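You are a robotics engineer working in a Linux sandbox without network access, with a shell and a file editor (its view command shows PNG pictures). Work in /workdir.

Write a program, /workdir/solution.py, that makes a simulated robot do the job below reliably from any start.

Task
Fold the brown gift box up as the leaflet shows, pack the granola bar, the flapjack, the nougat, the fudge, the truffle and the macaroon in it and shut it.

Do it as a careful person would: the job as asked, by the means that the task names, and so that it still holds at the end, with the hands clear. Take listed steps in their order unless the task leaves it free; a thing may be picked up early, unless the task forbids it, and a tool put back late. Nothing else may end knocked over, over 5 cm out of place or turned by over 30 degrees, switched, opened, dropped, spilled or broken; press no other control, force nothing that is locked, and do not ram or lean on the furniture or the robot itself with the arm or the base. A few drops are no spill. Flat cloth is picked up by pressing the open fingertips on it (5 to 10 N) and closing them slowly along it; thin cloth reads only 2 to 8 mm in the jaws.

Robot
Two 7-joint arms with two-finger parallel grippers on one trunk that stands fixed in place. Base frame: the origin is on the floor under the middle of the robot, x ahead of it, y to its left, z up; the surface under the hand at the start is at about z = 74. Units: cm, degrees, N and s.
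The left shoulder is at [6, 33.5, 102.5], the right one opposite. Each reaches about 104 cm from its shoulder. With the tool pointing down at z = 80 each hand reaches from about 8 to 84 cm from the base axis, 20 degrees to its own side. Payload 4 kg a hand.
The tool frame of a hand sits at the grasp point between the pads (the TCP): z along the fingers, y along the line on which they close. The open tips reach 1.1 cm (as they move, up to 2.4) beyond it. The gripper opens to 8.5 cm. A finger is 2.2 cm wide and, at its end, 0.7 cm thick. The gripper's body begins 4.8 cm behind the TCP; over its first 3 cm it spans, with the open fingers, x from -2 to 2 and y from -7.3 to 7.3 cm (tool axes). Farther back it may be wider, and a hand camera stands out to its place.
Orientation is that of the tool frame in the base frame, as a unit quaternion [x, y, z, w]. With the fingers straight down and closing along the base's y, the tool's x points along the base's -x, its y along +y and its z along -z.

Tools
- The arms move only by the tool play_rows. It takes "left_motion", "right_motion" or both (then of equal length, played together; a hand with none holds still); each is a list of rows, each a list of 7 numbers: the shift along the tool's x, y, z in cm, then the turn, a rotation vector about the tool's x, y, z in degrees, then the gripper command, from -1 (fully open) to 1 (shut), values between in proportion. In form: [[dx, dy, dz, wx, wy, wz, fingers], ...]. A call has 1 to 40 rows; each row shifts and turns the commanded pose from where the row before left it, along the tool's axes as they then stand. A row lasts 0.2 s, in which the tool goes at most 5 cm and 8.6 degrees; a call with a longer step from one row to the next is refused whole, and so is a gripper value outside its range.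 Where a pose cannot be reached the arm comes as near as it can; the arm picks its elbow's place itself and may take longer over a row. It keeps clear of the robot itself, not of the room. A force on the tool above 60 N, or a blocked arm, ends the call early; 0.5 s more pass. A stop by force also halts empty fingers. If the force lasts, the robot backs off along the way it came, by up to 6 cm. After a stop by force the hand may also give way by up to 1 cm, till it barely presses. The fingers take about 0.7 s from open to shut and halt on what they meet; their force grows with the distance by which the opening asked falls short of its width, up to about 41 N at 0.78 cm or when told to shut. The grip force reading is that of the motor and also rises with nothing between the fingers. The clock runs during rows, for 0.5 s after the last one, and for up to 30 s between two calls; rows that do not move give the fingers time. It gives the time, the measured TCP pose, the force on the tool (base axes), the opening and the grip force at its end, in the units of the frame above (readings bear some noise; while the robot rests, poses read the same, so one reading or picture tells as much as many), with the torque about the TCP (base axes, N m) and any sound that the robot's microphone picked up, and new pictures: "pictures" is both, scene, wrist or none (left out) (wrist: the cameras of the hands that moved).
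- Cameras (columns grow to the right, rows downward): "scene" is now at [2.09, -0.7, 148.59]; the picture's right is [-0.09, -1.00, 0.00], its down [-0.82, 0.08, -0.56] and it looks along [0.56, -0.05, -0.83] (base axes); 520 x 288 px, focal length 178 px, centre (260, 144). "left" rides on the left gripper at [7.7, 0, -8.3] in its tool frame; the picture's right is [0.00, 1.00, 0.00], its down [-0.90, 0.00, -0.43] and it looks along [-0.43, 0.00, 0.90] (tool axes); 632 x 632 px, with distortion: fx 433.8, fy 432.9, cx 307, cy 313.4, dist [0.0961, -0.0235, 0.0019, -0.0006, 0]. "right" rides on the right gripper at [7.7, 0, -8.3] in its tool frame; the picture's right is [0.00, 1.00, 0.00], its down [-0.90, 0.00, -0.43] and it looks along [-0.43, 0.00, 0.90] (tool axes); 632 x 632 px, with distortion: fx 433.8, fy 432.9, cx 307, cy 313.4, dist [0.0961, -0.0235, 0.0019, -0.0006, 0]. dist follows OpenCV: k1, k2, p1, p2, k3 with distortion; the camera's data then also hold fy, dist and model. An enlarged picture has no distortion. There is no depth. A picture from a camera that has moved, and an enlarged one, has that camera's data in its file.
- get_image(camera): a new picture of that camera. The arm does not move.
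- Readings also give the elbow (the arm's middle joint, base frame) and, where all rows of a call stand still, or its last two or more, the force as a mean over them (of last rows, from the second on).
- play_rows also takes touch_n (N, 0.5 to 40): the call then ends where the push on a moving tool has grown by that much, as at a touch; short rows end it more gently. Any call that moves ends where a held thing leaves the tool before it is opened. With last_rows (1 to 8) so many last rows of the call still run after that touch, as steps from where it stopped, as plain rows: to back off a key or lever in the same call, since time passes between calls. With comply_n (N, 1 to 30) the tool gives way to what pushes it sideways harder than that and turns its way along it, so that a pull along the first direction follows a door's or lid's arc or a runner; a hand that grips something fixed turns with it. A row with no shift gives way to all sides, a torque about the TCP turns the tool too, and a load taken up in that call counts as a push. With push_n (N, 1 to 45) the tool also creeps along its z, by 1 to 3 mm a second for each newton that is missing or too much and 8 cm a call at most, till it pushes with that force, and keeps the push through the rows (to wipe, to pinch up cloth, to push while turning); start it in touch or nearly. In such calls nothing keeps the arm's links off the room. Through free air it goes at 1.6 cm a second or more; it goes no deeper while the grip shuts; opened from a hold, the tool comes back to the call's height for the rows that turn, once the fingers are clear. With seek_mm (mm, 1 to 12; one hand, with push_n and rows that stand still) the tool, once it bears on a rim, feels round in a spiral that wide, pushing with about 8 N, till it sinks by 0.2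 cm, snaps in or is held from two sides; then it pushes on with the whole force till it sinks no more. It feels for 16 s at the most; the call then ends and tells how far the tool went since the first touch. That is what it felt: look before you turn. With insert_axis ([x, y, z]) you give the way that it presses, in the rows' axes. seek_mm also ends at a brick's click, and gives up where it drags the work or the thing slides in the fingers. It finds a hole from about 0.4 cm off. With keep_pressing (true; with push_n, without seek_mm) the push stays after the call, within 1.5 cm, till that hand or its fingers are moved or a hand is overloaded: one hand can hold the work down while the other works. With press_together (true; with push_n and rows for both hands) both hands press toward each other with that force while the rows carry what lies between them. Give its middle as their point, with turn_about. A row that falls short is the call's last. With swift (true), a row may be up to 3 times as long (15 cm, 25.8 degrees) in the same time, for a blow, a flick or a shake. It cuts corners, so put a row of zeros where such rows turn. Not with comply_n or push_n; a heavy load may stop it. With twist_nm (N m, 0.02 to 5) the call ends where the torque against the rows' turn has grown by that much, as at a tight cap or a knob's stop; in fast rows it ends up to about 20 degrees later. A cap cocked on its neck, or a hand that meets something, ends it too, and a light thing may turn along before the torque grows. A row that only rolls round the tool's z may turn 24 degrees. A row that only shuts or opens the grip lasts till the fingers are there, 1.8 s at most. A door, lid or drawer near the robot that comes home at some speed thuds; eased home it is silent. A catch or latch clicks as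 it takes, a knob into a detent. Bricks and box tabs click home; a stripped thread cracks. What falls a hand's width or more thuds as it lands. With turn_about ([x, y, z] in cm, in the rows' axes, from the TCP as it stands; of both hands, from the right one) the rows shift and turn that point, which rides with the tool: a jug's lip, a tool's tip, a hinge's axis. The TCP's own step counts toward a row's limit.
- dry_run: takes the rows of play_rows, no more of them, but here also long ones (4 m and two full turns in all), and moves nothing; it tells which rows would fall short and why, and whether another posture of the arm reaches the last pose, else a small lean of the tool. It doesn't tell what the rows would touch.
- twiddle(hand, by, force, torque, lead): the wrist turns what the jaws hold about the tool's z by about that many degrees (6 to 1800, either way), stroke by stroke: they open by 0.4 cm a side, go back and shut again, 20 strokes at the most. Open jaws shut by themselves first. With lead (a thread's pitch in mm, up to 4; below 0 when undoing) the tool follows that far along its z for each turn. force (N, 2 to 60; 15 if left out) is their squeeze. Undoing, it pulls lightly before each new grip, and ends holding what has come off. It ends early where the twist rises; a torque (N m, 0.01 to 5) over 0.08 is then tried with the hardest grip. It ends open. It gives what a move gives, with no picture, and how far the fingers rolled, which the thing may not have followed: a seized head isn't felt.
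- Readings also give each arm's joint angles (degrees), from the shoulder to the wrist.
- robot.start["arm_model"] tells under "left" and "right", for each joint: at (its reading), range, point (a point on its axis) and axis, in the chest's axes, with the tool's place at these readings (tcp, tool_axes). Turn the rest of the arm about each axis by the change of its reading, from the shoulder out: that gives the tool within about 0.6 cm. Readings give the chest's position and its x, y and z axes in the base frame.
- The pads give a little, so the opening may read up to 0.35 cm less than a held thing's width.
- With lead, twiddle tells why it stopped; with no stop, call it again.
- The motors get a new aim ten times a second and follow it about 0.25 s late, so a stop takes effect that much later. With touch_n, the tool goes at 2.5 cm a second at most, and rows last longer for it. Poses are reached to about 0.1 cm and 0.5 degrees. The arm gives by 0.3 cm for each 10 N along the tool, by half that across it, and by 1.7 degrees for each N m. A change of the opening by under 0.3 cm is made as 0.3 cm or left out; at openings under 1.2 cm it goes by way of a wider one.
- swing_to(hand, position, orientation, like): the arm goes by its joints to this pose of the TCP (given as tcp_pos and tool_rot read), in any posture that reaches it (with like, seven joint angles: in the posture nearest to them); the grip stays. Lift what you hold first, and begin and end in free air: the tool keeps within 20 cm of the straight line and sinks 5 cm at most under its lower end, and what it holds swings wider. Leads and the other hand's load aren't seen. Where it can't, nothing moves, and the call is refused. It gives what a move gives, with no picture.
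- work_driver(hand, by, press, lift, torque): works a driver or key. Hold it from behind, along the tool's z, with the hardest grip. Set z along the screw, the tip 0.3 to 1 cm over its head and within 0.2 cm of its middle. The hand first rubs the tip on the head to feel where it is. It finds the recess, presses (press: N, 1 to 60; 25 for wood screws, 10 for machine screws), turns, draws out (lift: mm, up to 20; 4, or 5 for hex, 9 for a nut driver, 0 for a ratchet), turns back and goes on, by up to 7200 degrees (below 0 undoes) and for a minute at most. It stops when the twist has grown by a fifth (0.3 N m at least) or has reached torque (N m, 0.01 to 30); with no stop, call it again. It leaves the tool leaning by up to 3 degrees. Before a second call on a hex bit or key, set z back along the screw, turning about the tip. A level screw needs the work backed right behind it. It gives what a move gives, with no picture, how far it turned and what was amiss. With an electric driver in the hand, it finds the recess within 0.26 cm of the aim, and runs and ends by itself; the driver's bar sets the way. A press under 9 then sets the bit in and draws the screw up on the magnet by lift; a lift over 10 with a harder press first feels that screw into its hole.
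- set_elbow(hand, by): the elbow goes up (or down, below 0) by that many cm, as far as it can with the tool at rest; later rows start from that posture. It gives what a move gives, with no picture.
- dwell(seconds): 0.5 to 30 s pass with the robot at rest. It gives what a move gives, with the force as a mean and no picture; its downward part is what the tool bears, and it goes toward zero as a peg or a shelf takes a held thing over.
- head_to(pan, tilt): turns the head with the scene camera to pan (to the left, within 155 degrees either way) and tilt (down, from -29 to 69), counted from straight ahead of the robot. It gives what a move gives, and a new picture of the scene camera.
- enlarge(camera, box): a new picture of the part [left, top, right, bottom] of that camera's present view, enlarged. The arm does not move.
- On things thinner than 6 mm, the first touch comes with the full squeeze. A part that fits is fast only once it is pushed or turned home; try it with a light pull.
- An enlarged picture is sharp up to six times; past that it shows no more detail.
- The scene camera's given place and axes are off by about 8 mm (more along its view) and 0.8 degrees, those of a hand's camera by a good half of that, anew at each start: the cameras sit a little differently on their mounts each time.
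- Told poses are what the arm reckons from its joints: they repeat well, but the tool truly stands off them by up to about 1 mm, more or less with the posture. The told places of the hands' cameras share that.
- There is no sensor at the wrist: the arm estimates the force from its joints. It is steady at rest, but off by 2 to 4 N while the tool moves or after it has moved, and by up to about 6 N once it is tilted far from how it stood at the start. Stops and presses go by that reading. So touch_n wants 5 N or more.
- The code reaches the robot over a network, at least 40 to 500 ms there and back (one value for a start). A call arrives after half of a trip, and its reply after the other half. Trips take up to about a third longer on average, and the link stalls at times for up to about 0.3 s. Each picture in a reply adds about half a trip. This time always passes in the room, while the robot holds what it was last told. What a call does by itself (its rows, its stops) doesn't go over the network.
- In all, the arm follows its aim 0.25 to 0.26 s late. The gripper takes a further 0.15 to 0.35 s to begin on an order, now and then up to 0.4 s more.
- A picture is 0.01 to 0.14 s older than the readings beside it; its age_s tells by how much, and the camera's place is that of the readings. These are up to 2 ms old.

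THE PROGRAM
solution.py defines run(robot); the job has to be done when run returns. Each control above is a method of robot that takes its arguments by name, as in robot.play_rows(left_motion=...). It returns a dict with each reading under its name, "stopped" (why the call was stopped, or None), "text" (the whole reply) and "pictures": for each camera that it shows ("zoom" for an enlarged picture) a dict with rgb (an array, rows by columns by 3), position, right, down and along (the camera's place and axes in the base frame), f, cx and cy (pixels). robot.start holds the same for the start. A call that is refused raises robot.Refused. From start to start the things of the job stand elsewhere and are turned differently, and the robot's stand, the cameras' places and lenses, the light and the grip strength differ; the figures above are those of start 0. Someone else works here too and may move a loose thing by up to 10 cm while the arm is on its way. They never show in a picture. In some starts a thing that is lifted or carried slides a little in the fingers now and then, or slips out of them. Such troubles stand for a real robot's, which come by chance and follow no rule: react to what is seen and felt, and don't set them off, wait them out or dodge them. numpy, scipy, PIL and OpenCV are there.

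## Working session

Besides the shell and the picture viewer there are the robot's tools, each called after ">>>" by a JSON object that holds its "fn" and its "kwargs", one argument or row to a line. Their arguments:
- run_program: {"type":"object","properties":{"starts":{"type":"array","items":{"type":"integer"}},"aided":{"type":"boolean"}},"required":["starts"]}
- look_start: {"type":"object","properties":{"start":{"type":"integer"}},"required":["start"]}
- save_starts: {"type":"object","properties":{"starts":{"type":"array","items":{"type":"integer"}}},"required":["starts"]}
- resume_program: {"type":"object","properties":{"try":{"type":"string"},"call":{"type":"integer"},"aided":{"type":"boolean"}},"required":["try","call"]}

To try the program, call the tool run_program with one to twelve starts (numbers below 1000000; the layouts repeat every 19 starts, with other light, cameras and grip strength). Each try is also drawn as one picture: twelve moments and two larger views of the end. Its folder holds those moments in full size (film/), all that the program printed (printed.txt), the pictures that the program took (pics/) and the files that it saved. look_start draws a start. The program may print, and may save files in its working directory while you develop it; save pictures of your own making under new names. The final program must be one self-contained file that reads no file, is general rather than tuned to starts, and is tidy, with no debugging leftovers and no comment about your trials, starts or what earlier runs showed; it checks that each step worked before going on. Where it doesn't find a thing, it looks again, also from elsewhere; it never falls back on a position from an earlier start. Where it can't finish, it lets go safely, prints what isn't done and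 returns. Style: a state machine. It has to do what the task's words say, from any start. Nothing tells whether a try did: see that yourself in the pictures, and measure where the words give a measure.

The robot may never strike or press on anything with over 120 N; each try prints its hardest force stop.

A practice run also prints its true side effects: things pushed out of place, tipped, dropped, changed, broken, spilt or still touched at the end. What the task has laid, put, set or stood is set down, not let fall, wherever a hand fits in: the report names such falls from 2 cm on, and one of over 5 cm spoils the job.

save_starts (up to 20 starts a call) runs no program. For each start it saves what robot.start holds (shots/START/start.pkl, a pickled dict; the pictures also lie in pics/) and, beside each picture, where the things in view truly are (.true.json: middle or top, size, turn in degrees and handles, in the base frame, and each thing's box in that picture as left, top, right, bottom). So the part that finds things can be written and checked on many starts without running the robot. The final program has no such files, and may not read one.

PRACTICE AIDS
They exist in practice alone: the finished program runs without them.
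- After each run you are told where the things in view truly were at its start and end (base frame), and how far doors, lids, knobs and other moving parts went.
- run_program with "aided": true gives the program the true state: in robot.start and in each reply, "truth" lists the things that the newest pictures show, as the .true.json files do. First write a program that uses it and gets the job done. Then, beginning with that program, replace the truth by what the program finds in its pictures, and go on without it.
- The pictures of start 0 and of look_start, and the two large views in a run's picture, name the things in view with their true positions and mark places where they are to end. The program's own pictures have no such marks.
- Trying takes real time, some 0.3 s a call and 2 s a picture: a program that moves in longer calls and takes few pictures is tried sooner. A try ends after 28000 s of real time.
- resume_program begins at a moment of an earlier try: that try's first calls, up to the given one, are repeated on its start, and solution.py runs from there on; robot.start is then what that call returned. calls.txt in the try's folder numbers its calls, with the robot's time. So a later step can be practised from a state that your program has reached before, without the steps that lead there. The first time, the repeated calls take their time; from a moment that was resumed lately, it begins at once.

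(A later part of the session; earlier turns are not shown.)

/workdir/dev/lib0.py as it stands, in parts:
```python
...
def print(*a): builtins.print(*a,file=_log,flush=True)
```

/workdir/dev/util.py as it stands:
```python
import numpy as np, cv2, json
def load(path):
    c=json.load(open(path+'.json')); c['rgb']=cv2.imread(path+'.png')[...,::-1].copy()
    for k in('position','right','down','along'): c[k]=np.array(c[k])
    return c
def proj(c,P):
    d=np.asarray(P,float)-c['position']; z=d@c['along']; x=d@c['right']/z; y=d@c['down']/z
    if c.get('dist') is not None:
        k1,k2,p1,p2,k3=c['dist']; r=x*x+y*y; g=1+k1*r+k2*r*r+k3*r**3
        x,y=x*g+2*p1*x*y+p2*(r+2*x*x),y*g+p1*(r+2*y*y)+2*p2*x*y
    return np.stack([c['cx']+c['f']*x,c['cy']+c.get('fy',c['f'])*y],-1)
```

```bash
cd /workdir; dev/pr 700 | grep -v "force\|moment\|chest"; cat > dev/mont <<'EOF'
#!/usr/bin/env python3
import sys,glob,cv2,numpy as np
# mont cols scale files...
cols=int(sys.argv[1]); sc=float(sys.argv[2]); fs=sys.argv[3:]
ims=[]
for f in fs:
    im=cv2.imread(f); im=(255*(im/255)**0.75).astype(np.uint8)
    if ims: im=cv2.resize(im,ims[0].shape[1::-1],interpolation=cv2.INTER_AREA)
    else: im=cv2.resize(im,None,fx=sc,fy=sc,interpolation=cv2.INTER_AREA if sc<1 else cv2.INTER_CUBIC)
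    cv2.putText(im,f.split('/')[-1][:-4],(3,12),0,0.4,(0,255,255),1); ims.append(im)
while len(ims)%cols: ims.append(ims[0]*0)
cv2.imwrite('/workdir/tmp/a.png',np.vstack([np.hstack(ims[i:i+cols]) for i in range(0,len(ims),cols)]))
EOF
chmod +x dev/mont; dev/mont 2 1.5 $(ls runs/013*/pics/*scene.png | tail -4)
```

```text
== /workdir/runs/013_start9
time_s: 6.0
left_tcp_pos: [44.96, 19.9, 97.48]
left_tool_rot: [1.0, 0.002, -0.002, 0.001]
left_opening: 0.0
left_joint angles: [21.7, 18.0, 4.6, 98.6, -1.8, 63.6, -16.7]
left_elbow: [18.3, 28.7, 142.49]
right_tcp_pos: [45.03, -8.02, 97.45]
right_tool_rot: [1.0, 0.001, -0.003, 0.0]
right_opening: 0.0
right_joint angles: [25.7, 25.2, -10.0, 88.1, 4.4, 67.3, -36.4]
right_elbow: [22.32, -25.82, 140.6]
left joints allow a turn about the tool's z of: [260.0, -220.0]
right joints allow a turn about the tool's z of: [200.0, -260.0]
head pan, tilt: [4.0, 58.8]
{'stopped': None, 'text': 'right hand would fall short: row 3 (row 3: joint 6, 7 at its end (1 is at the shoulder); short by 0.2 cm and 66.0 degrees; another posture of the arm reaches the last pose)', 'right hand would fall short': 'row 3 (row 3: joint 6, 7 at its end (1 is at the shoulder); short by 0.2 cm and 66.0 degrees; another posture of the arm reaches the last pose)', 'truth': [{'name': 'brown gift box', 'centre': [39.9, -2.8, 74.1], 'size': [17.3, 16.3, 0.3], 'yaw': 2.0, 'tilt': 0, 'foot_top_z': [74.0, 74.3]}, {'name': 'granola bar', 'centre': [65.5, 21.9, 74.8], 'size': [2.8, 6.2, 1.7], 'yaw': 134.0, 'tilt': 0, 'foot_top_z': [74.0, 75.7]}, {'name': 'brown gift box inside', 'top': 
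{'stopped': None, 'text': 'right hand would fall short: row 1 (row 1: the arm would meet the other arm; short by 7.4 cm and 0.0 degrees; no clear posture reaches the last pose from here; it does with the tool turned by [15.0, 0.0, 0.0] degrees about the base axes)', 'right hand would fall short': 'row 1 (row 1: the arm would meet the other arm; short by 7.4 cm and 0.0 degrees; no clear posture reaches the last pose from here; it does with the tool turned by [15.0, 0.0, 0.0] degrees about the base axes)', 'truth': [{'name': 'brown gift box', 'centre': [39.9, -2.8, 74.1], 'size': [17.3, 16.3, 0.3], 'yaw': 2.0, 'tilt': 0, 'foot_top_z': [74.0, 74.3]}, {'name': 'granola bar', 'centre': [65.5, 21.
{'stopped': None, 'text': 'every row is in reach', 'every row is in reach': '', 'truth': [{'name': 'brown gift box', 'centre': [39.9, -2.8, 74.1], 'size': [17.3, 16.3, 0.3], 'yaw': 2.0, 'tilt': 0, 'foot_top_z': [74.0, 74.3]}, {'name': 'granola bar', 'centre': [65.5, 21.9, 74.8], 'size': [2.8, 6.2, 1.7], 'yaw': 134.0, 'tilt': 0, 'foot_top_z': [74.0, 75.7]}, {'name': 'brown gift box inside', 'top': [39.9, -2.6, 74.3], 'size': [14.6, 12.6], 'yaw': 2.0}, {'name': 'flapjack', 'centre': [58.9, 7.9, 74.9], 'size': [3.6, 4.6, 1.8], 'yaw': 7.0, 'tilt': 0, 'foot_top_z': [74.0, 75.8]}, {'name': 'nougat', 'centre': [57.1, -19.9, 75.0], 'size': [2.4, 5.0, 2.0], 'yaw': 150.0, 'tilt': 0, 'foot_top_z': [74.
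```

View /workdir/tmp/a.png

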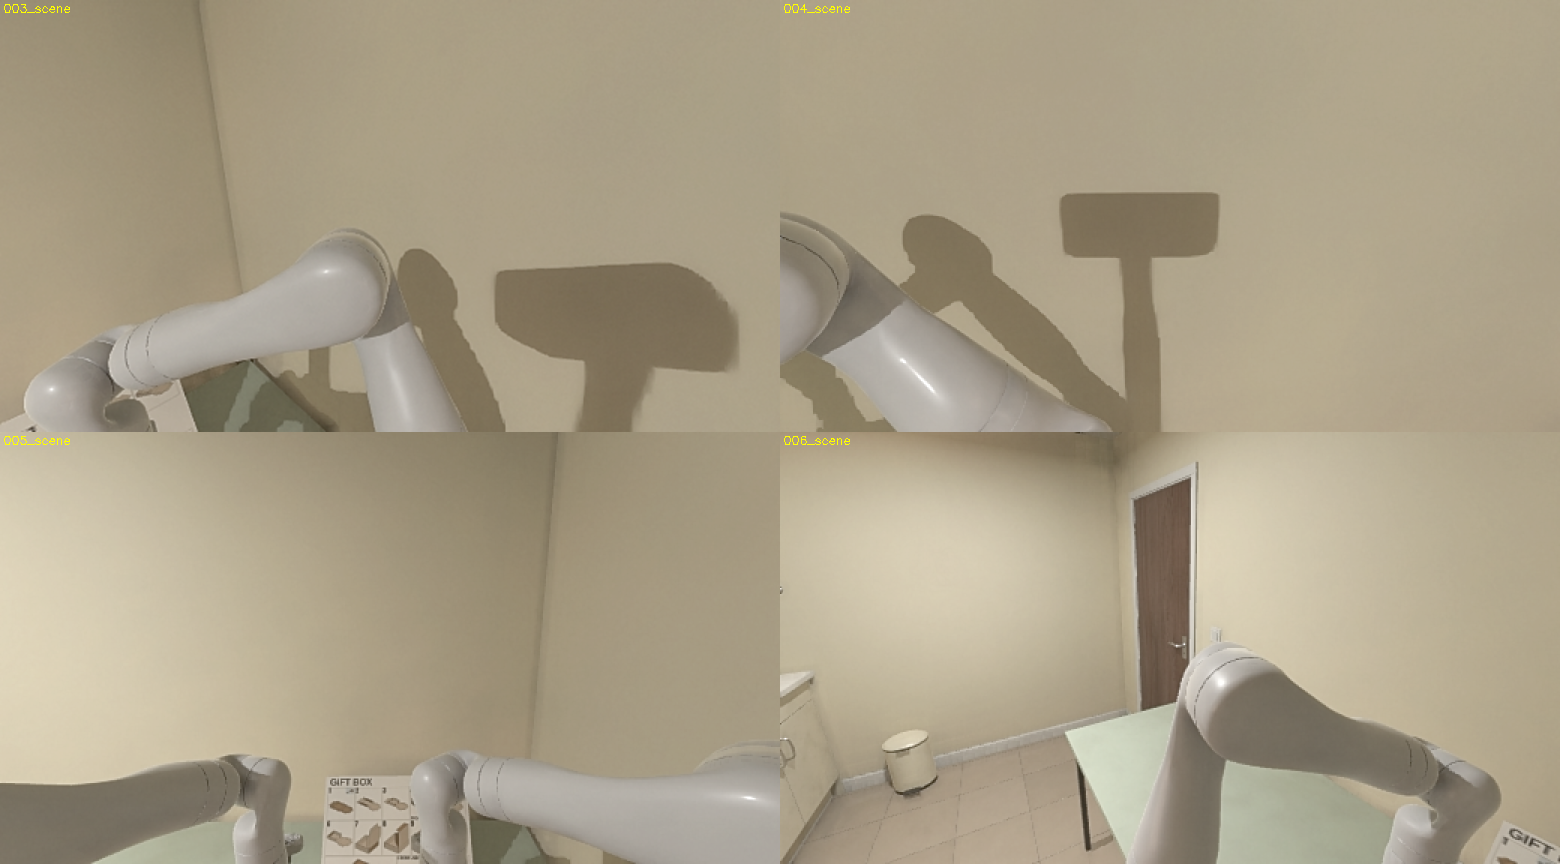

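```bash
cd /workdir; python3 -c "
import sys,pickle; sys.path.insert(0,'dev')
from util import *
S=3; out=[]
for s in range(19):
    c=pickle.load(open(f'shots/{s}/start.pkl','rb'))['pictures']['scene']
    v,u=np.mgrid[0:100*S,0:130*S]
    P=np.stack([105-v/S,55-u/S,0*u+74],-1)
    m=proj(c,P).astype(np.float32)-0.5
    im=cv2.remap(c['rgb'],m[...,0],m[...,1],cv2.INTER_CUBIC)
    for x in range(10,105,10):
        for y in range(-70,55,10): cv2.circle(im,((55-y)*S,(105-x)*S),2 if y%50==0 else 1,(255,0,0) if x==50 or y==0 else (0,0,255),-1)
    cv2.putText(im,str(s),(5,20),0,0.7,(255,255,0),2); out.append(im)
out.append(out[0]*0)
cv2.imwrite('tmp/a.png',np.vstack([np.hstack(out[i*5:i*5+5]) for i in range(4)])[...,::-1])
for s in range(19):
    d=pickle.load(open(f'shots/{s}/start.pkl','rb')); print(s,d['right_elbow'],d['right_joint angles'],d['left_joint angles'],[(round(p['f']),p['rgb'].shape[:2],p.get('model')) for p in d['pictures'].values()][:2], np.round(d['pictures']['left']['position']-d['left_tcp_pos'],1), np.round(d['pictures']['left']['along'],2))
"
```

```text
0 [25.99, -20.91, 137.5] [33.1, 33.0, 52.6, 82.4, -26.3, 77.4, -159.3] [3.3, 21.7, -36.5, 83.7, 12.9, 78.8, 139.6] [(178, (288, 520), None), (434, (632, 632), 'radial')] [-7.7  0.   8.2] [ 0.43 -0.   -0.9 ]
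1 [19.09, -33.9, 142.51] [-1.0, 18.6, -37.7, 83.3, 11.4, 81.9, 143.2] [4.2, 17.4, -29.6, 83.8, 8.3, 81.2, 145.7] [(232, (288, 520), None), (434, (632, 632), 'radial')] [-7.6 -0.   8.3] [ 0.43  0.   -0.9 ]
2 [20.5, -31.02, 141.91] [10.4, 20.8, -28.2, 78.6, 9.8, 83.0, 141.7] [132.3, -44.4, 78.0, 88.8, 43.6, 99.3, 129.6] [(174, (288, 520), None), (434, (632, 632), 'radial')] [-7.6  0.   8.3] [ 0.43 -0.   -0.9 ]
3 [25.61, -40.71, 138.89] [-19.4, 30.7, -54.3, 85.4, 25.2, 76.9, 143.1] [-6.7, 24.4, -34.4, 78.0, 13.6, 81.7, 152.7] [(229, (288, 520), None), (434, (632, 632), 'radial')] [-7.7 -0.   8.3] [ 0.43 -0.   -0.9 ]
4 [23.99, -41.22, 139.61] [-22.2, 28.7, -52.5, 89.6, 23.4, 73.3, 146.3] [-2.3, 19.8, -21.4, 81.3, 7.2, 80.3, 161.0] [(199, (288, 520), None), (434, (632, 632), 'radial')] [-7.7  0.1  8.3] [ 0.43 -0.   -0.9 ]
5 [25.5, -38.28, 139.39] [-13.1, 29.4, -49.7, 77.2, 22.1, 83.3, 144.6] [-11.4, 27.2, -39.8, 86.8, 17.9, 72.4, 149.2] [(218, (288, 520), None), (434, (632, 632), 'radial')] [-7.7 -0.   8.3] [ 0.43 -0.   -0.9 ]
6 [17.8, -25.59, 142.2] [35.8, 18.5, 61.3, 86.6, -16.3, 84.5, -154.3] [0.8, 33.3, -38.3, 74.8, 20.4, 78.7, 141.6] [(201, (288, 520), None), (434, (632, 632), 'radial')] [-7.7 -0.   8.3] [ 0.43  0.   -0.9 ]
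7 [25.89, -50.4, 135.33] [-38.8, 39.7, -82.4, 92.0, 39.5, 83.5, 133.5] [-7.5, 25.2, 38.0, 76.8, -15.3, 83.1, -135.2] [(207, (288, 520), None), (434, (632, 632), 'radial')] [-7.7  0.   8.3] [ 0.43 -0.   -0.9 ]
8 [23.3, -41.31, 140.0] [-23.3, 27.7, -52.6, 89.5, 22.6, 74.0, 147.6] [0.0, 32.9, -40.1, 72.6, 20.7, 81.5, 141.6] [(211, (288, 520), None), (434, (632, 632), 'radial')] [-7.7  0.   8.3] [ 0.43 -0.   -0.9 ]
9 [19.1, -39.91, 141.91] [-25.0, 21.2, -48.6, 83.7, 15.9, 82.2, 156.2] [6.9, 20.0, -30.3, 83.0, 10.1, 79.7, 142.5] [(207, (288, 520), None), (434, (632, 632), 'radial')] [-7.7 -0.   8.3] [ 0.43 -0.   -0.9 ]
10 [26.19, -42.6, 138.1] [-23.4, 32.8, -59.5, 88.4, 28.8, 75.4, 140.5] [8.8, 35.7, -33.0, 68.9, 18.8, 80.5, 140.1] [(182, (288, 520), None), (434, (632, 632), 'radial')] [-7.7 -0.   8.3] [ 0.43  0.   -0.9 ]
11 [24.59, -40.91, 139.38] [-20.8, 29.3, -50.5, 91.2, 23.6, 70.8, 146.0] [7.9, 33.1, -27.9, 75.1, 15.3, 75.4, 144.3] [(227, (288, 520), None), (434, (632, 632), 'radial')] [-7.7  0.   8.3] [ 0.43  0.   -0.9 ]
12 [23.2, -46.5, 138.4] [-35.5, 32.2, -75.8, 82.7, 31.1, 88.9, 141.7] [6.4, 19.6, -29.6, 85.3, 9.8, 77.6, 143.3] [(225, (288, 520), None), (434, (632, 632), 'radial')] [-7.7  0.   8.3] [ 0.43  0.   -0.9 ]
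13 [24.1, -41.31, 139.6] [-22.3, 28.9, -51.6, 91.5, 23.6, 71.2, 146.5] [-15.0, 29.4, -52.2, 77.0, 23.0, 84.3, 144.3] [(214, (288, 520), None), (434, (632, 632), 'radial')] [-7.7  0.   8.3] [ 0.43 -0.   -0.9 ]
14 [15.9, -37.09, 143.22] [-18.6, 15.4, -50.9, 89.2, 12.0, 81.1, 146.8] [-3.7, 17.6, -39.3, 83.3, 11.1, 83.1, 144.5] [(203, (288, 520), None), (434, (632, 632), 'radial')] [-7.7  0.1  8.3] [ 0.43 -0.   -0.9 ]
15 [21.58, -41.7, 140.6] [-26.5, 25.8, -55.9, 85.4, 21.5, 80.1, 149.6] [-4.2, 31.4, -37.9, 83.1, 19.7, 72.1, 144.5] [(183, (288, 520), None), (434, (632, 632), 'radial')] [-7.7  0.   8.3] [ 0.43 -0.   -0.9 ]
16 [26.11, -39.73, 138.9] [-16.3, 30.9, -50.9, 85.2, 24.3, 75.5, 143.2] [-2.6, 22.3, -44.1, 84.4, 15.6, 79.6, 137.9] [(175, (288, 520), None), (434, (632, 632), 'radial')] [-7.7 -0.   8.3] [ 0.43  0.   -0.9 ]
17 [24.08, -22.3, 138.99] [32.8, 29.1, 58.5, 82.3, -24.8, 82.2, -154.3] [-1.0, 33.2, -38.7, 78.3, 20.7, 75.5, 141.7] [(226, (288, 520), None), (434, (632, 632), 'radial')] [-7.7  0.   8.3] [ 0.43  0.   -0.9 ]
18 [25.71, -41.39, 138.7] [-20.9, 31.2, -55.8, 87.1, 26.5, 75.5, 142.5] [-4.4, 27.6, -34.5, 81.5, 15.8, 75.7, 149.1] [(172, (288, 520), None), (434, (632, 632), 'radial')] [-7.7 -0.   8.3] [ 0.43  0.   -0.9 ]
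```

View /workdir/tmp/a.png

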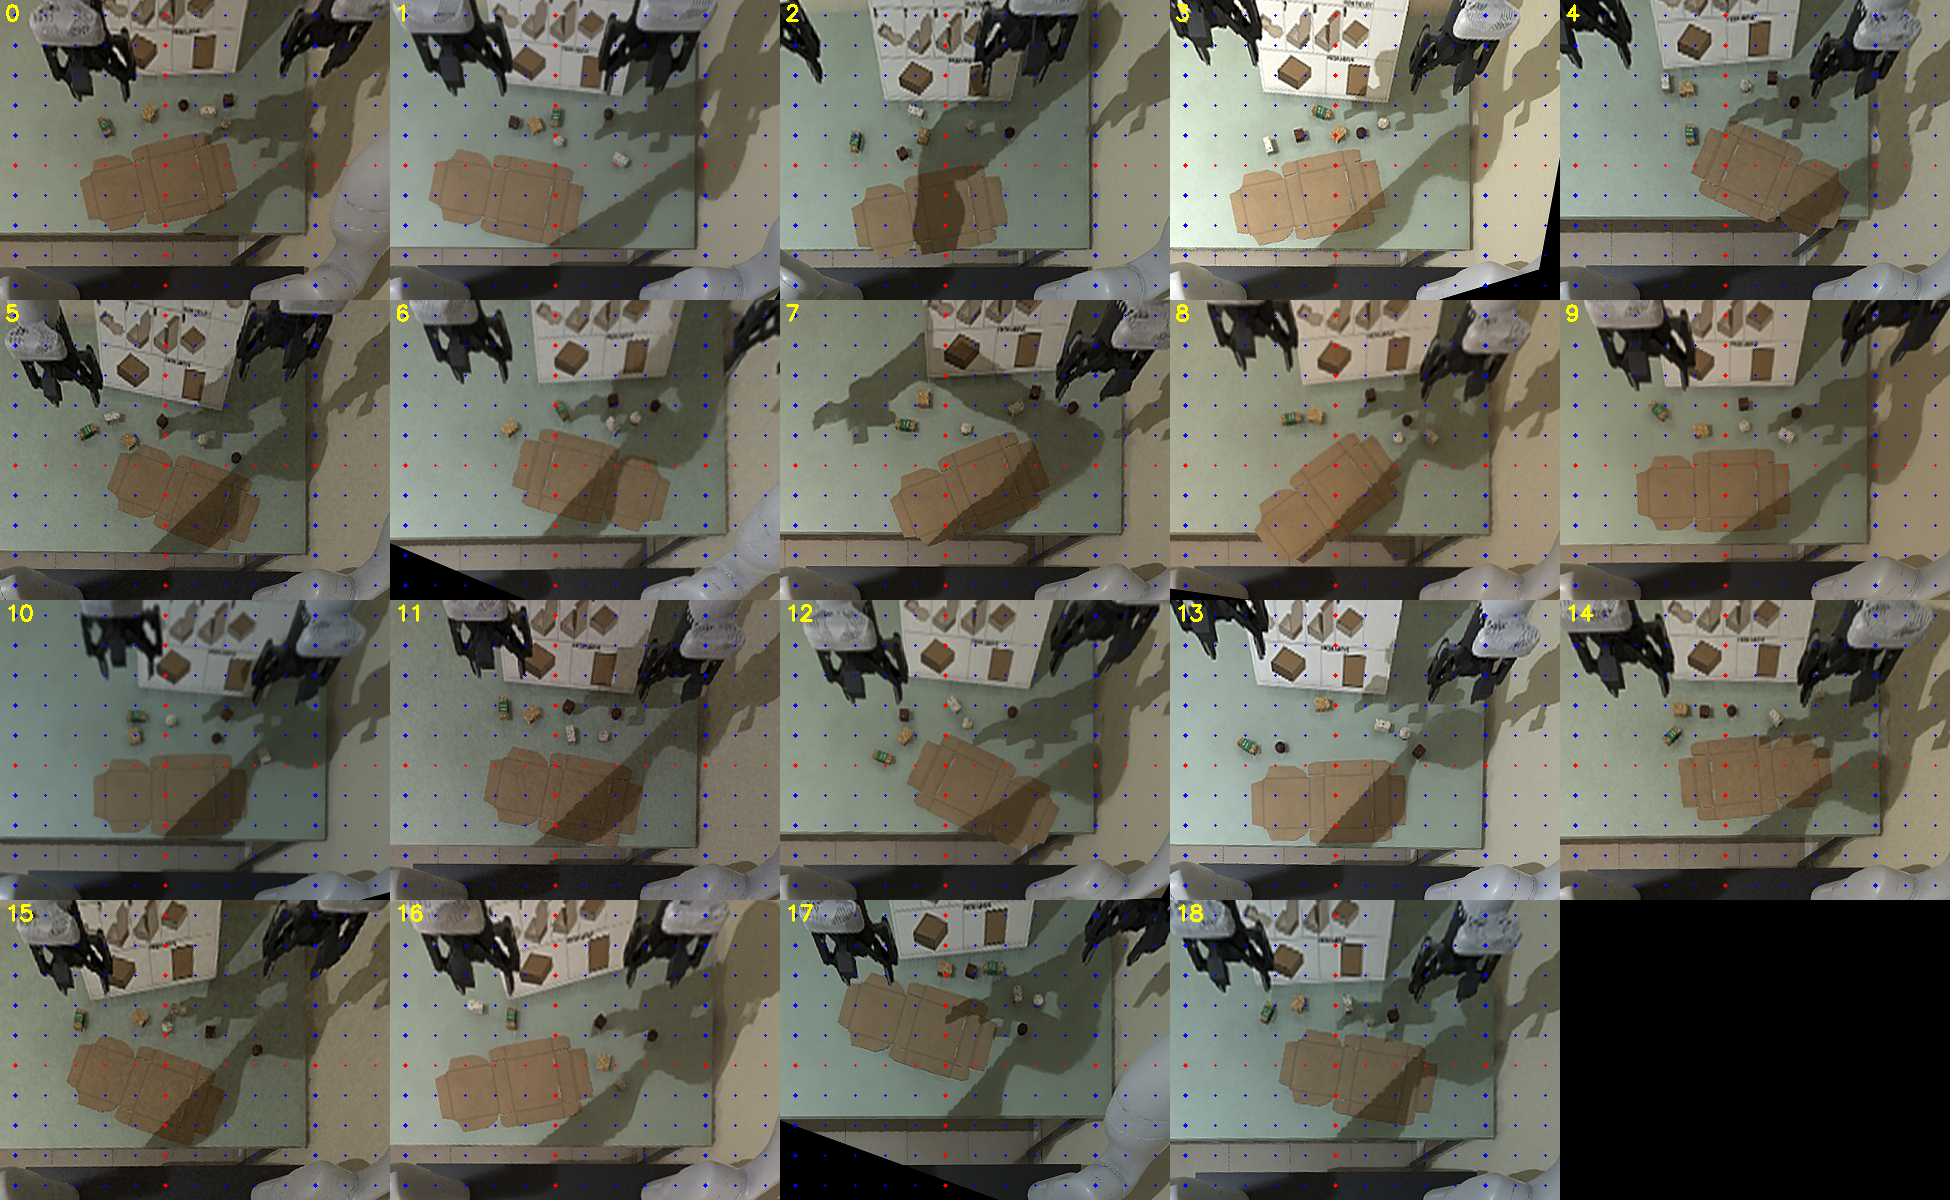

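```bash
cd /workdir && ls && wc -l dev/*
```

```text
dev
pics
runs
shots
solution.py
start0
tmp
   36 dev/aid.py
  181 dev/core.py
   27 dev/e1.py
   19 dev/e2.py
   22 dev/e3.py
   20 dev/e4.py
   31 dev/e5.py
   18 dev/e6.py
    5 dev/e7.py
    9 dev/e8.py
   94 dev/lib0.py
   12 dev/mont
    3 dev/pr
   69 dev/t1.py
   11 dev/util.py
  557 total
```

```bash
cd /workdir && cat dev/core.py dev/aid.py dev/t1.py dev/e7.py
```

```text
from collections import namedtuple

import cv2
import numpy as np
from scipy.optimize import least_squares
from scipy.spatial.transform import Rotation

X, Y, Z = np.eye(3)
HANDS = ("left", "right")


def unit(v):
    v = np.asarray(v, float)
    return v / np.linalg.norm(v)


def cos_sin(degrees):
    return np.cos(np.radians(degrees)), np.sin(np.radians(degrees))


def wrap(degrees):
    return (degrees + 180.0) % 360.0 - 180.0


def azimuth(v):
    return np.degrees(np.arctan2(v[1], v[0]))


def heading(degrees):
    return np.array([*cos_sin(degrees), 0.0])


def turn(axis, degrees):
    return Rotation.from_rotvec(unit(axis) * degrees, degrees=True).as_matrix()


def turn_vector(matrix):
    return Rotation.from_matrix(matrix).as_rotvec(degrees=True)


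def leaning(toward, degrees):
    """Direction of the fingers of a hand whose wrist leans that far toward a level direction."""
    c, s = cos_sin(degrees)
    return -c * Z - s * unit(toward)


Pose = namedtuple("Pose", "pos rot gap")
FULL_GAP = 8.5


def tip_length(gap):
    """How far the finger tips reach beyond the TCP at an opening."""
    return float(np.interp(gap, [1, 2.5, 4, 5, 6, 7, 8, 8.5], [2.4, 2.35, 2.2, 2.05, 1.87, 1.62, 1.29, 1.1]))


def tip_of(pose):
    return pose.pos + pose.rot[:, 2] * tip_length(pose.gap)


def shifted(pose, by):
    return pose._replace(pos=pose.pos + by)


class Frame:
    """A level frame on the table; side = -1 mirrors its y axis."""

    def __init__(self, origin, yaw=0.0, side=1):
        self.origin, self.yaw, self.side = np.array(origin, float), yaw, side
        self.axes = turn(Z, yaw) @ np.diag([1.0, side, 1.0])

    def world(self, points):
        return self.origin + np.asarray(points, float) @ self.axes.T

    def local(self, points):
        return (np.asarray(points, float) - self.origin) @ self.axes

    def pose(self, tip, along, camera, gap):
        """The hand with the point between its tips at tip and its camera on the given side."""
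        z = unit(self.axes @ along)
        y = unit(np.cross(z, self.axes @ camera))
        return Pose(self.world(tip) - z * tip_length(gap), np.column_stack([np.cross(y, z), y, z]), gap)


SHOULDER = {"left": np.array([6.0, 33.5, 102.5]), "right": np.array([6.0, -33.5, 102.5])}
UPPER_ARM, FOREARM, HAND_LENGTH = 42.1, 31.4, 30.95


def lean_and_roll(hand, pose):
    """Splits an orientation into a lean and the camera's bearing, counted away from the shoulder."""
    z = pose.rot[:, 2]
    axis = np.cross(-Z, z)
    lean = axis / max(np.linalg.norm(axis), 1e-9) * np.arccos(np.clip(-z[2], -1, 1))
    camera = Rotation.from_rotvec(-lean).apply(pose.rot[:, 0])
    outward = azimuth(pose.pos - SHOULDER[hand])
    return lean, outward + wrap(azimuth(camera) - outward)


def glide(hand, start, end):
    """Poses from start to end that roll the way the wrist's range allows."""
    (lean0, roll0), (lean1, roll1) = lean_and_roll(hand, start), lean_and_roll(hand, end)
    poses = []
    for t in np.linspace(0, 1, 2 + int(abs(roll1 - roll0) // 60))[1:]:
        camera = heading(roll0 + t * (roll1 - roll0))
        upright = np.column_stack([camera, np.cross(-Z, camera), -Z])
        rot = Rotation.from_rotvec(lean0 + t * (lean1 - lean0)).as_matrix() @ upright
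        poses.append(Pose(start.pos + t * (end.pos - start.pos), rot, end.gap))
    return poses


class Arms:
    """Plays paths of poses on the robot and keeps the commanded poses and the last readings."""

    def __init__(self, robot):
        self.robot, self.reading = robot, robot.start
        self.aim = {hand: self.measured(hand) for hand in HANDS}
        self.heard = ""

    def measured(self, hand):
        rot = Rotation.from_quat(self.reading[hand + "_tool_rot"]).as_matrix()
        gap = float(np.clip(self.reading[hand + "_opening"], 0, FULL_GAP))
        return Pose(np.array(self.reading[hand + "_tcp_pos"], float), rot, gap)

    def force(self, hand):
        return np.array(self.reading[hand + "_wrist_force"], float)

    def lag(self, hand):
        """How far the hand is held back from its aim."""
        return self.measured(hand).pos - self.aim[hand].pos

    @staticmethod
    def _fill(start, path, step):
        poses = []
        for end in path:
            spin = turn_vector(start.rot.T @ end.rot)
            count = int(max(1, np.ceil(np.linalg.norm(end.pos - start.pos) / step), np.ceil(np.linalg.norm(spin) / 8.4)))
            for t in np.arange(1, count + 1) / count:
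                rot = start.rot @ Rotation.from_rotvec(spin * t, degrees=True).as_matrix()
                poses.append(Pose(start.pos + t * (end.pos - start.pos), rot, end.gap))
            start = end
        return poses

    def play(self, paths, step=4.5, rest=0, **options):
        """Moves the hands together along their paths. False if the robot stopped or fell short."""
        poses = {hand: self._fill(self.aim[hand], path, step) for hand, path in paths.items()}
        count = max(map(len, poses.values())) + rest
        for first in range(0, count, 40):
            motions = {}
            for hand, path in poses.items():
                rows = motions[hand + "_motion"] = []
                for i in range(first, min(first + 40, count)):
                    old, new = self.aim[hand], path[min(i, len(path) - 1)]
                    row = [*(old.rot.T @ (new.pos - old.pos)), *turn_vector(old.rot.T @ new.rot)]
                    rows.append([float(v) for v in row] + [float(np.clip(1 - 2 * new.gap / FULL_GAP, -1, 1))])
                    self.aim[hand] = new
            self.reading = self.robot.play_rows(**motions, **options)
            astray = [hand for hand in paths if self._astray(hand)]
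            if self.reading["stopped"] or astray:
                trace("STOP", self.reading["stopped"], astray, [(self.lag(h), self.reading[h + "_joint angles"], self.reading[h + "_elbow"]) for h in paths])
                for hand in paths:
                    self.aim[hand] = self.measured(hand)._replace(gap=self.aim[hand].gap)
                return False
        return True

    def _astray(self, hand):
        twist = np.linalg.norm(turn_vector(self.aim[hand].rot.T @ self.measured(hand).rot))
        load = np.linalg.norm(self.force(hand))
        return np.linalg.norm(self.lag(hand)) > 0.5 + 0.09 * load or twist > 1.5 + 0.2 * load

    def move(self, hand, path, **options):
        return self.play({hand: path}, **options)

    def route(self, hand, goal, height):
        """A path up to a height of the tips, over to above the goal and down onto it."""
        now = self.aim[hand]
        up = shifted(now, Z * max(0.0, height - tip_of(now)[2]))
        over = shifted(goal, Z * max(0.0, height - tip_of(goal)[2]))
        return [up, *glide(hand, up, over), goal]

    def wait(self, seconds):
        self.reading = self.robot.dwell(seconds=seconds)

# ---- development aid
import json, time, pickle
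np.set_printoptions(precision=2,suppress=True,linewidth=200)
_log=open('log.txt','w')
def trace(*a): print(*a,file=_log,flush=True)
PIV={'right side':(8.65,0),'left side':(-8.65,0),'front wall':(0,-8.15),'back wall':(0,8.15)}
FLAT={'lid':((0,12.95),(0,20.63)),'lid flap':((0,28.26),(0,30.23)),'inner wall':((0,-13.65),(0,-16.02)),'wall top':((0,-12.95),(0,-13.33)),'right lid wing':((8.2,20.63),(10.05,20.92)),'left lid wing':((-8.2,20.63),(-10.05,20.92)),
 'right front ear':((11.12,-7.84),(11.06,-10.76)),'left front ear':((-11.12,-7.84),(-11.06,-10.76)),'right back ear':((11.12,7.8),(11.04,10.51)),'left back ear':((-11.12,7.8),(-11.04,10.51))}
KNOWN=('time_s','left_','right_','chest','head pan','left joints allow','right joints allow','stops so far','hardest press','picture','truth')
class Spy:
    def __init__(s,robot):
        s._r=robot; s.start=robot.start; s.Refused=robot.Refused; s.fresh={}; s.n=0; s.t=0; s._note(robot.start)
    def _note(s,r):
        t=r.get('truth'); s.t=r.get('time_s',s.t)
        if t: s.fresh={k['name'].replace('brown gift box ',''):k for k in (t['things'] if isinstance(t,dict) else t)}
    def __getattr__(s,name):
        def f(**k):
            r=getattr(s._r,name)(**k); s.n+=1; s._note(r)
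            if name in('play_rows','dwell','swing_to','set_elbow'):
                for l in r['text'].split('\n'):
                    if not l.startswith(KNOWN): trace('   TEXT',s.n,l)
            return r
        return f
    def ang(s):
        k=s.fresh.get('brown gift box')
        return f'#{s.n} t={s.t:.0f} '+' '.join(f"{''.join(w[0] for w in n.split())}={v['now']:.0f}" for n,v in sorted(s.fresh.items()) if 'now' in v and abs(v['now'])>0.9)+(f" box {k['centre']} {k['yaw']} {k['tilt']}" if k else '')
    def frame(s):
        k=s.fresh.get('inside'); A=[];W=[]
        if k: A=[(0,0.16)]; W=[k['top'][:2]]
        k=k or s.fresh['brown gift box']
        for n,v in s.fresh.items():
            if n in PIV: A.append(PIV[n]); W.append(v['pivot'][:2])
            if n in FLAT and v['centre'][2]<74.5 and v['pivot'][2]<74.5: A+=FLAT[n]; W+=[v['pivot'][:2],v['centre'][:2]]
        A=np.array(A)@[1,1j]; W=np.array(W)@[1,1j]
        r=((W-W.mean())*np.conj(A-A.mean())).sum()+33*np.exp(1j*np.radians(k['yaw'])); r/=abs(r); c=W.mean()-r*A.mean(); yaw=np.degrees(np.angle(r))
        return Frame([c.real,c.imag,74.],yaw,1) if abs(yaw)<90 else Frame([c.real,c.imag,74.],wrap(yaw+180),-1)
class Job:
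    def __init__(s,robot):
        s.robot=Spy(robot); s.arms=Arms(s.robot)
        if 'inside' not in s.robot.fresh: s.robot.get_image(camera='scene')
        s.box=s.robot.frame()
        s.F,s.K=('right','left')[::s.box.side]
    def see(s,cam):
        s.robot.get_image(camera=cam); trace('see',s.robot.ang())
    def zoom(s,c=(0,0,2),half=16):
        cam=s.robot.start['pictures'].get('scene') if s.robot.start.get('pictures') else None
        if cam is None:
            if not hasattr(s,'cam'): s.cam=s.robot.get_image(camera='scene')['pictures']['scene']
            cam=s.cam
        d=s.box.world(c)-cam['position']; z=d@cam['along']; u=cam['cx']+cam['f']*(d@cam['right'])/z; v=cam['cy']+cam['f']*(d@cam['down'])/z; h=half*cam['f']/z
        s.robot.enlarge(camera='scene',box=[int(u-h*1.5),int(v-h*.83),int(u+h*1.5),int(v+h*.83)]); trace('zoom',s.robot.ang())
    def rep(s,h,tag=''):
        a=s.arms
        trace(tag,'tip',s.box.local(tip_of(a.measured(h))),'lag',a.lag(h)@s.box.axes,'F',a.force(h)@s.box.axes,'op',a.reading[h+'_opening'],a.reading[h+'_finger_force'],s.robot.ang())
    def goto(s,h,pose,height=8,**k): return s.arms.move(h,s.arms.route(h,pose,74+height),**k)
    def own(s,h): return Y if h==s.K else -Y
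    def hold(s,h,x,y,lean=40,depth=0.85,height=8):
        p=s.box.pose((x,y,1.6),leaning(s.own(h),lean),X,0)
        s.goto(h,p,height)
        s.arms.move(h,[shifted(p,-Z*(1.3-0.65*cos_sin(lean)[1]+depth))],step=0.5); s.rep(h,'hold')
    def park(s,h,y=22,z=14):
        s.goto(h,s.box.pose(s.own(h)*y+Z*z,leaning(s.own(h),10),X,0),height=z)
    def lift_edge(s,h,hinge,out,length,camera,top=58,press=(0.5,1.3),gap=4.):
        """hinge: point on the crease, out: level direction to the free edge"""
        along=leaning(out,5); across=np.cross(along,np.cross(out,along)); across=unit(across)
        at=lambda r,z: s.box.pose(hinge+out*r+Z*z-across*gap/2,along,camera,gap)
        s.goto(h,at(length+0.8,1.2))
        s.arms.move(h,[at(length+0.8,-0.15),at(length-press[0],-0.15)],step=0.4); s.rep(h,'edge')
        w=[]
        for t in np.linspace(0,top,max(15,int(np.radians(top)*length/0.5)))[1:]:
            r=length-np.interp(t,[0,25],press); c,n=cos_sin(t); w.append(at(r*c,r*n-0.1))
        s.arms.move(h,w); s.rep(h,'lifted')
        return at
    def push_arc(s,at,length,a0,a1,bite=1.1):
        w=[]
        for t in np.linspace(a0,a1,int(abs(a1-a0)/9)+2):
            c,n=cos_sin(t)
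            if t<90: w.append(at(length*c+0.15*n,max(0.15,0.15+length*n-bite)))
            else: w.append(at((length-bite)*c+0.15*n,0.15+(length-bite)*n-0.15*c))
        return w
    def fold_flat(s,h,hinge,out,length,camera,T,shift,gap=4.,wait=7):
        at=s.lift_edge(h,hinge,out,length,camera)
        s.arms.move(h,[at(length*0.85,length*0.55),at(length+0.5,length*0.4)],step=0.8); s.rep(h,'off')
        s.box=s.robot.frame()
        at2=lambda r,z: shifted(at(r,z),s.box.axes@shift)
        s.arms.move(h,[at2(length+0.6,0.5)]+s.push_arc(at2,length,18,T),step=1.5); s.arms.wait(wait); s.rep(h,'over')
        s.arms.move(h,s.push_arc(at2,length,T,70)[::2]+[at2(2.2,length+1)]); s.rep(h,'rest')
    def sides(s):
        s.hold(s.K,0,2)
        for sg in (1,-1):
            s.box=s.robot.frame()
            s.fold_flat(s.F,np.array([sg*8.65,2,0]),sg*X,4.85,-Y,144,-5*Y)
    def ear(s,h,sg,T):
        e=s.own(h); along=leaning(e,12); w=[]
        for t in np.linspace(-12,T,15):
            c,n=cos_sin(t); d=e*c-sg*X*n; back=sg*X*c+e*n
            w.append(s.box.pose(sg*X*8.8+e*7.83+d*3.7+back*(0.15+1.1*abs(back[0])+0.65*abs(back[1]))+Z*1.8,along,X,0))
        s.goto(h,w[0],7); s.arms.move(h,w); s.arms.wait(5); s.rep(h,'ear')
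        s.arms.move(h,w[:6:-2]); s.rep(h,'rest')
    def ears(s):
        s.box=s.robot.frame()
        for sg in (-1,1): s.ear(s.F,sg,155)
        s.park(s.F,12); s.park(s.K,15); s.hold(s.F,0,-2); s.box=s.robot.frame()
        for sg in (-1,1): s.ear(s.K,sg,155)
        s.park(s.K,12); s.park(s.F,15)
def run(robot):
    s=Job(robot)
    s.park(s.F); s.zoom(half=12)
    s.sides(); s.zoom(half=12)
    s.ears(); s.zoom(half=12)
```

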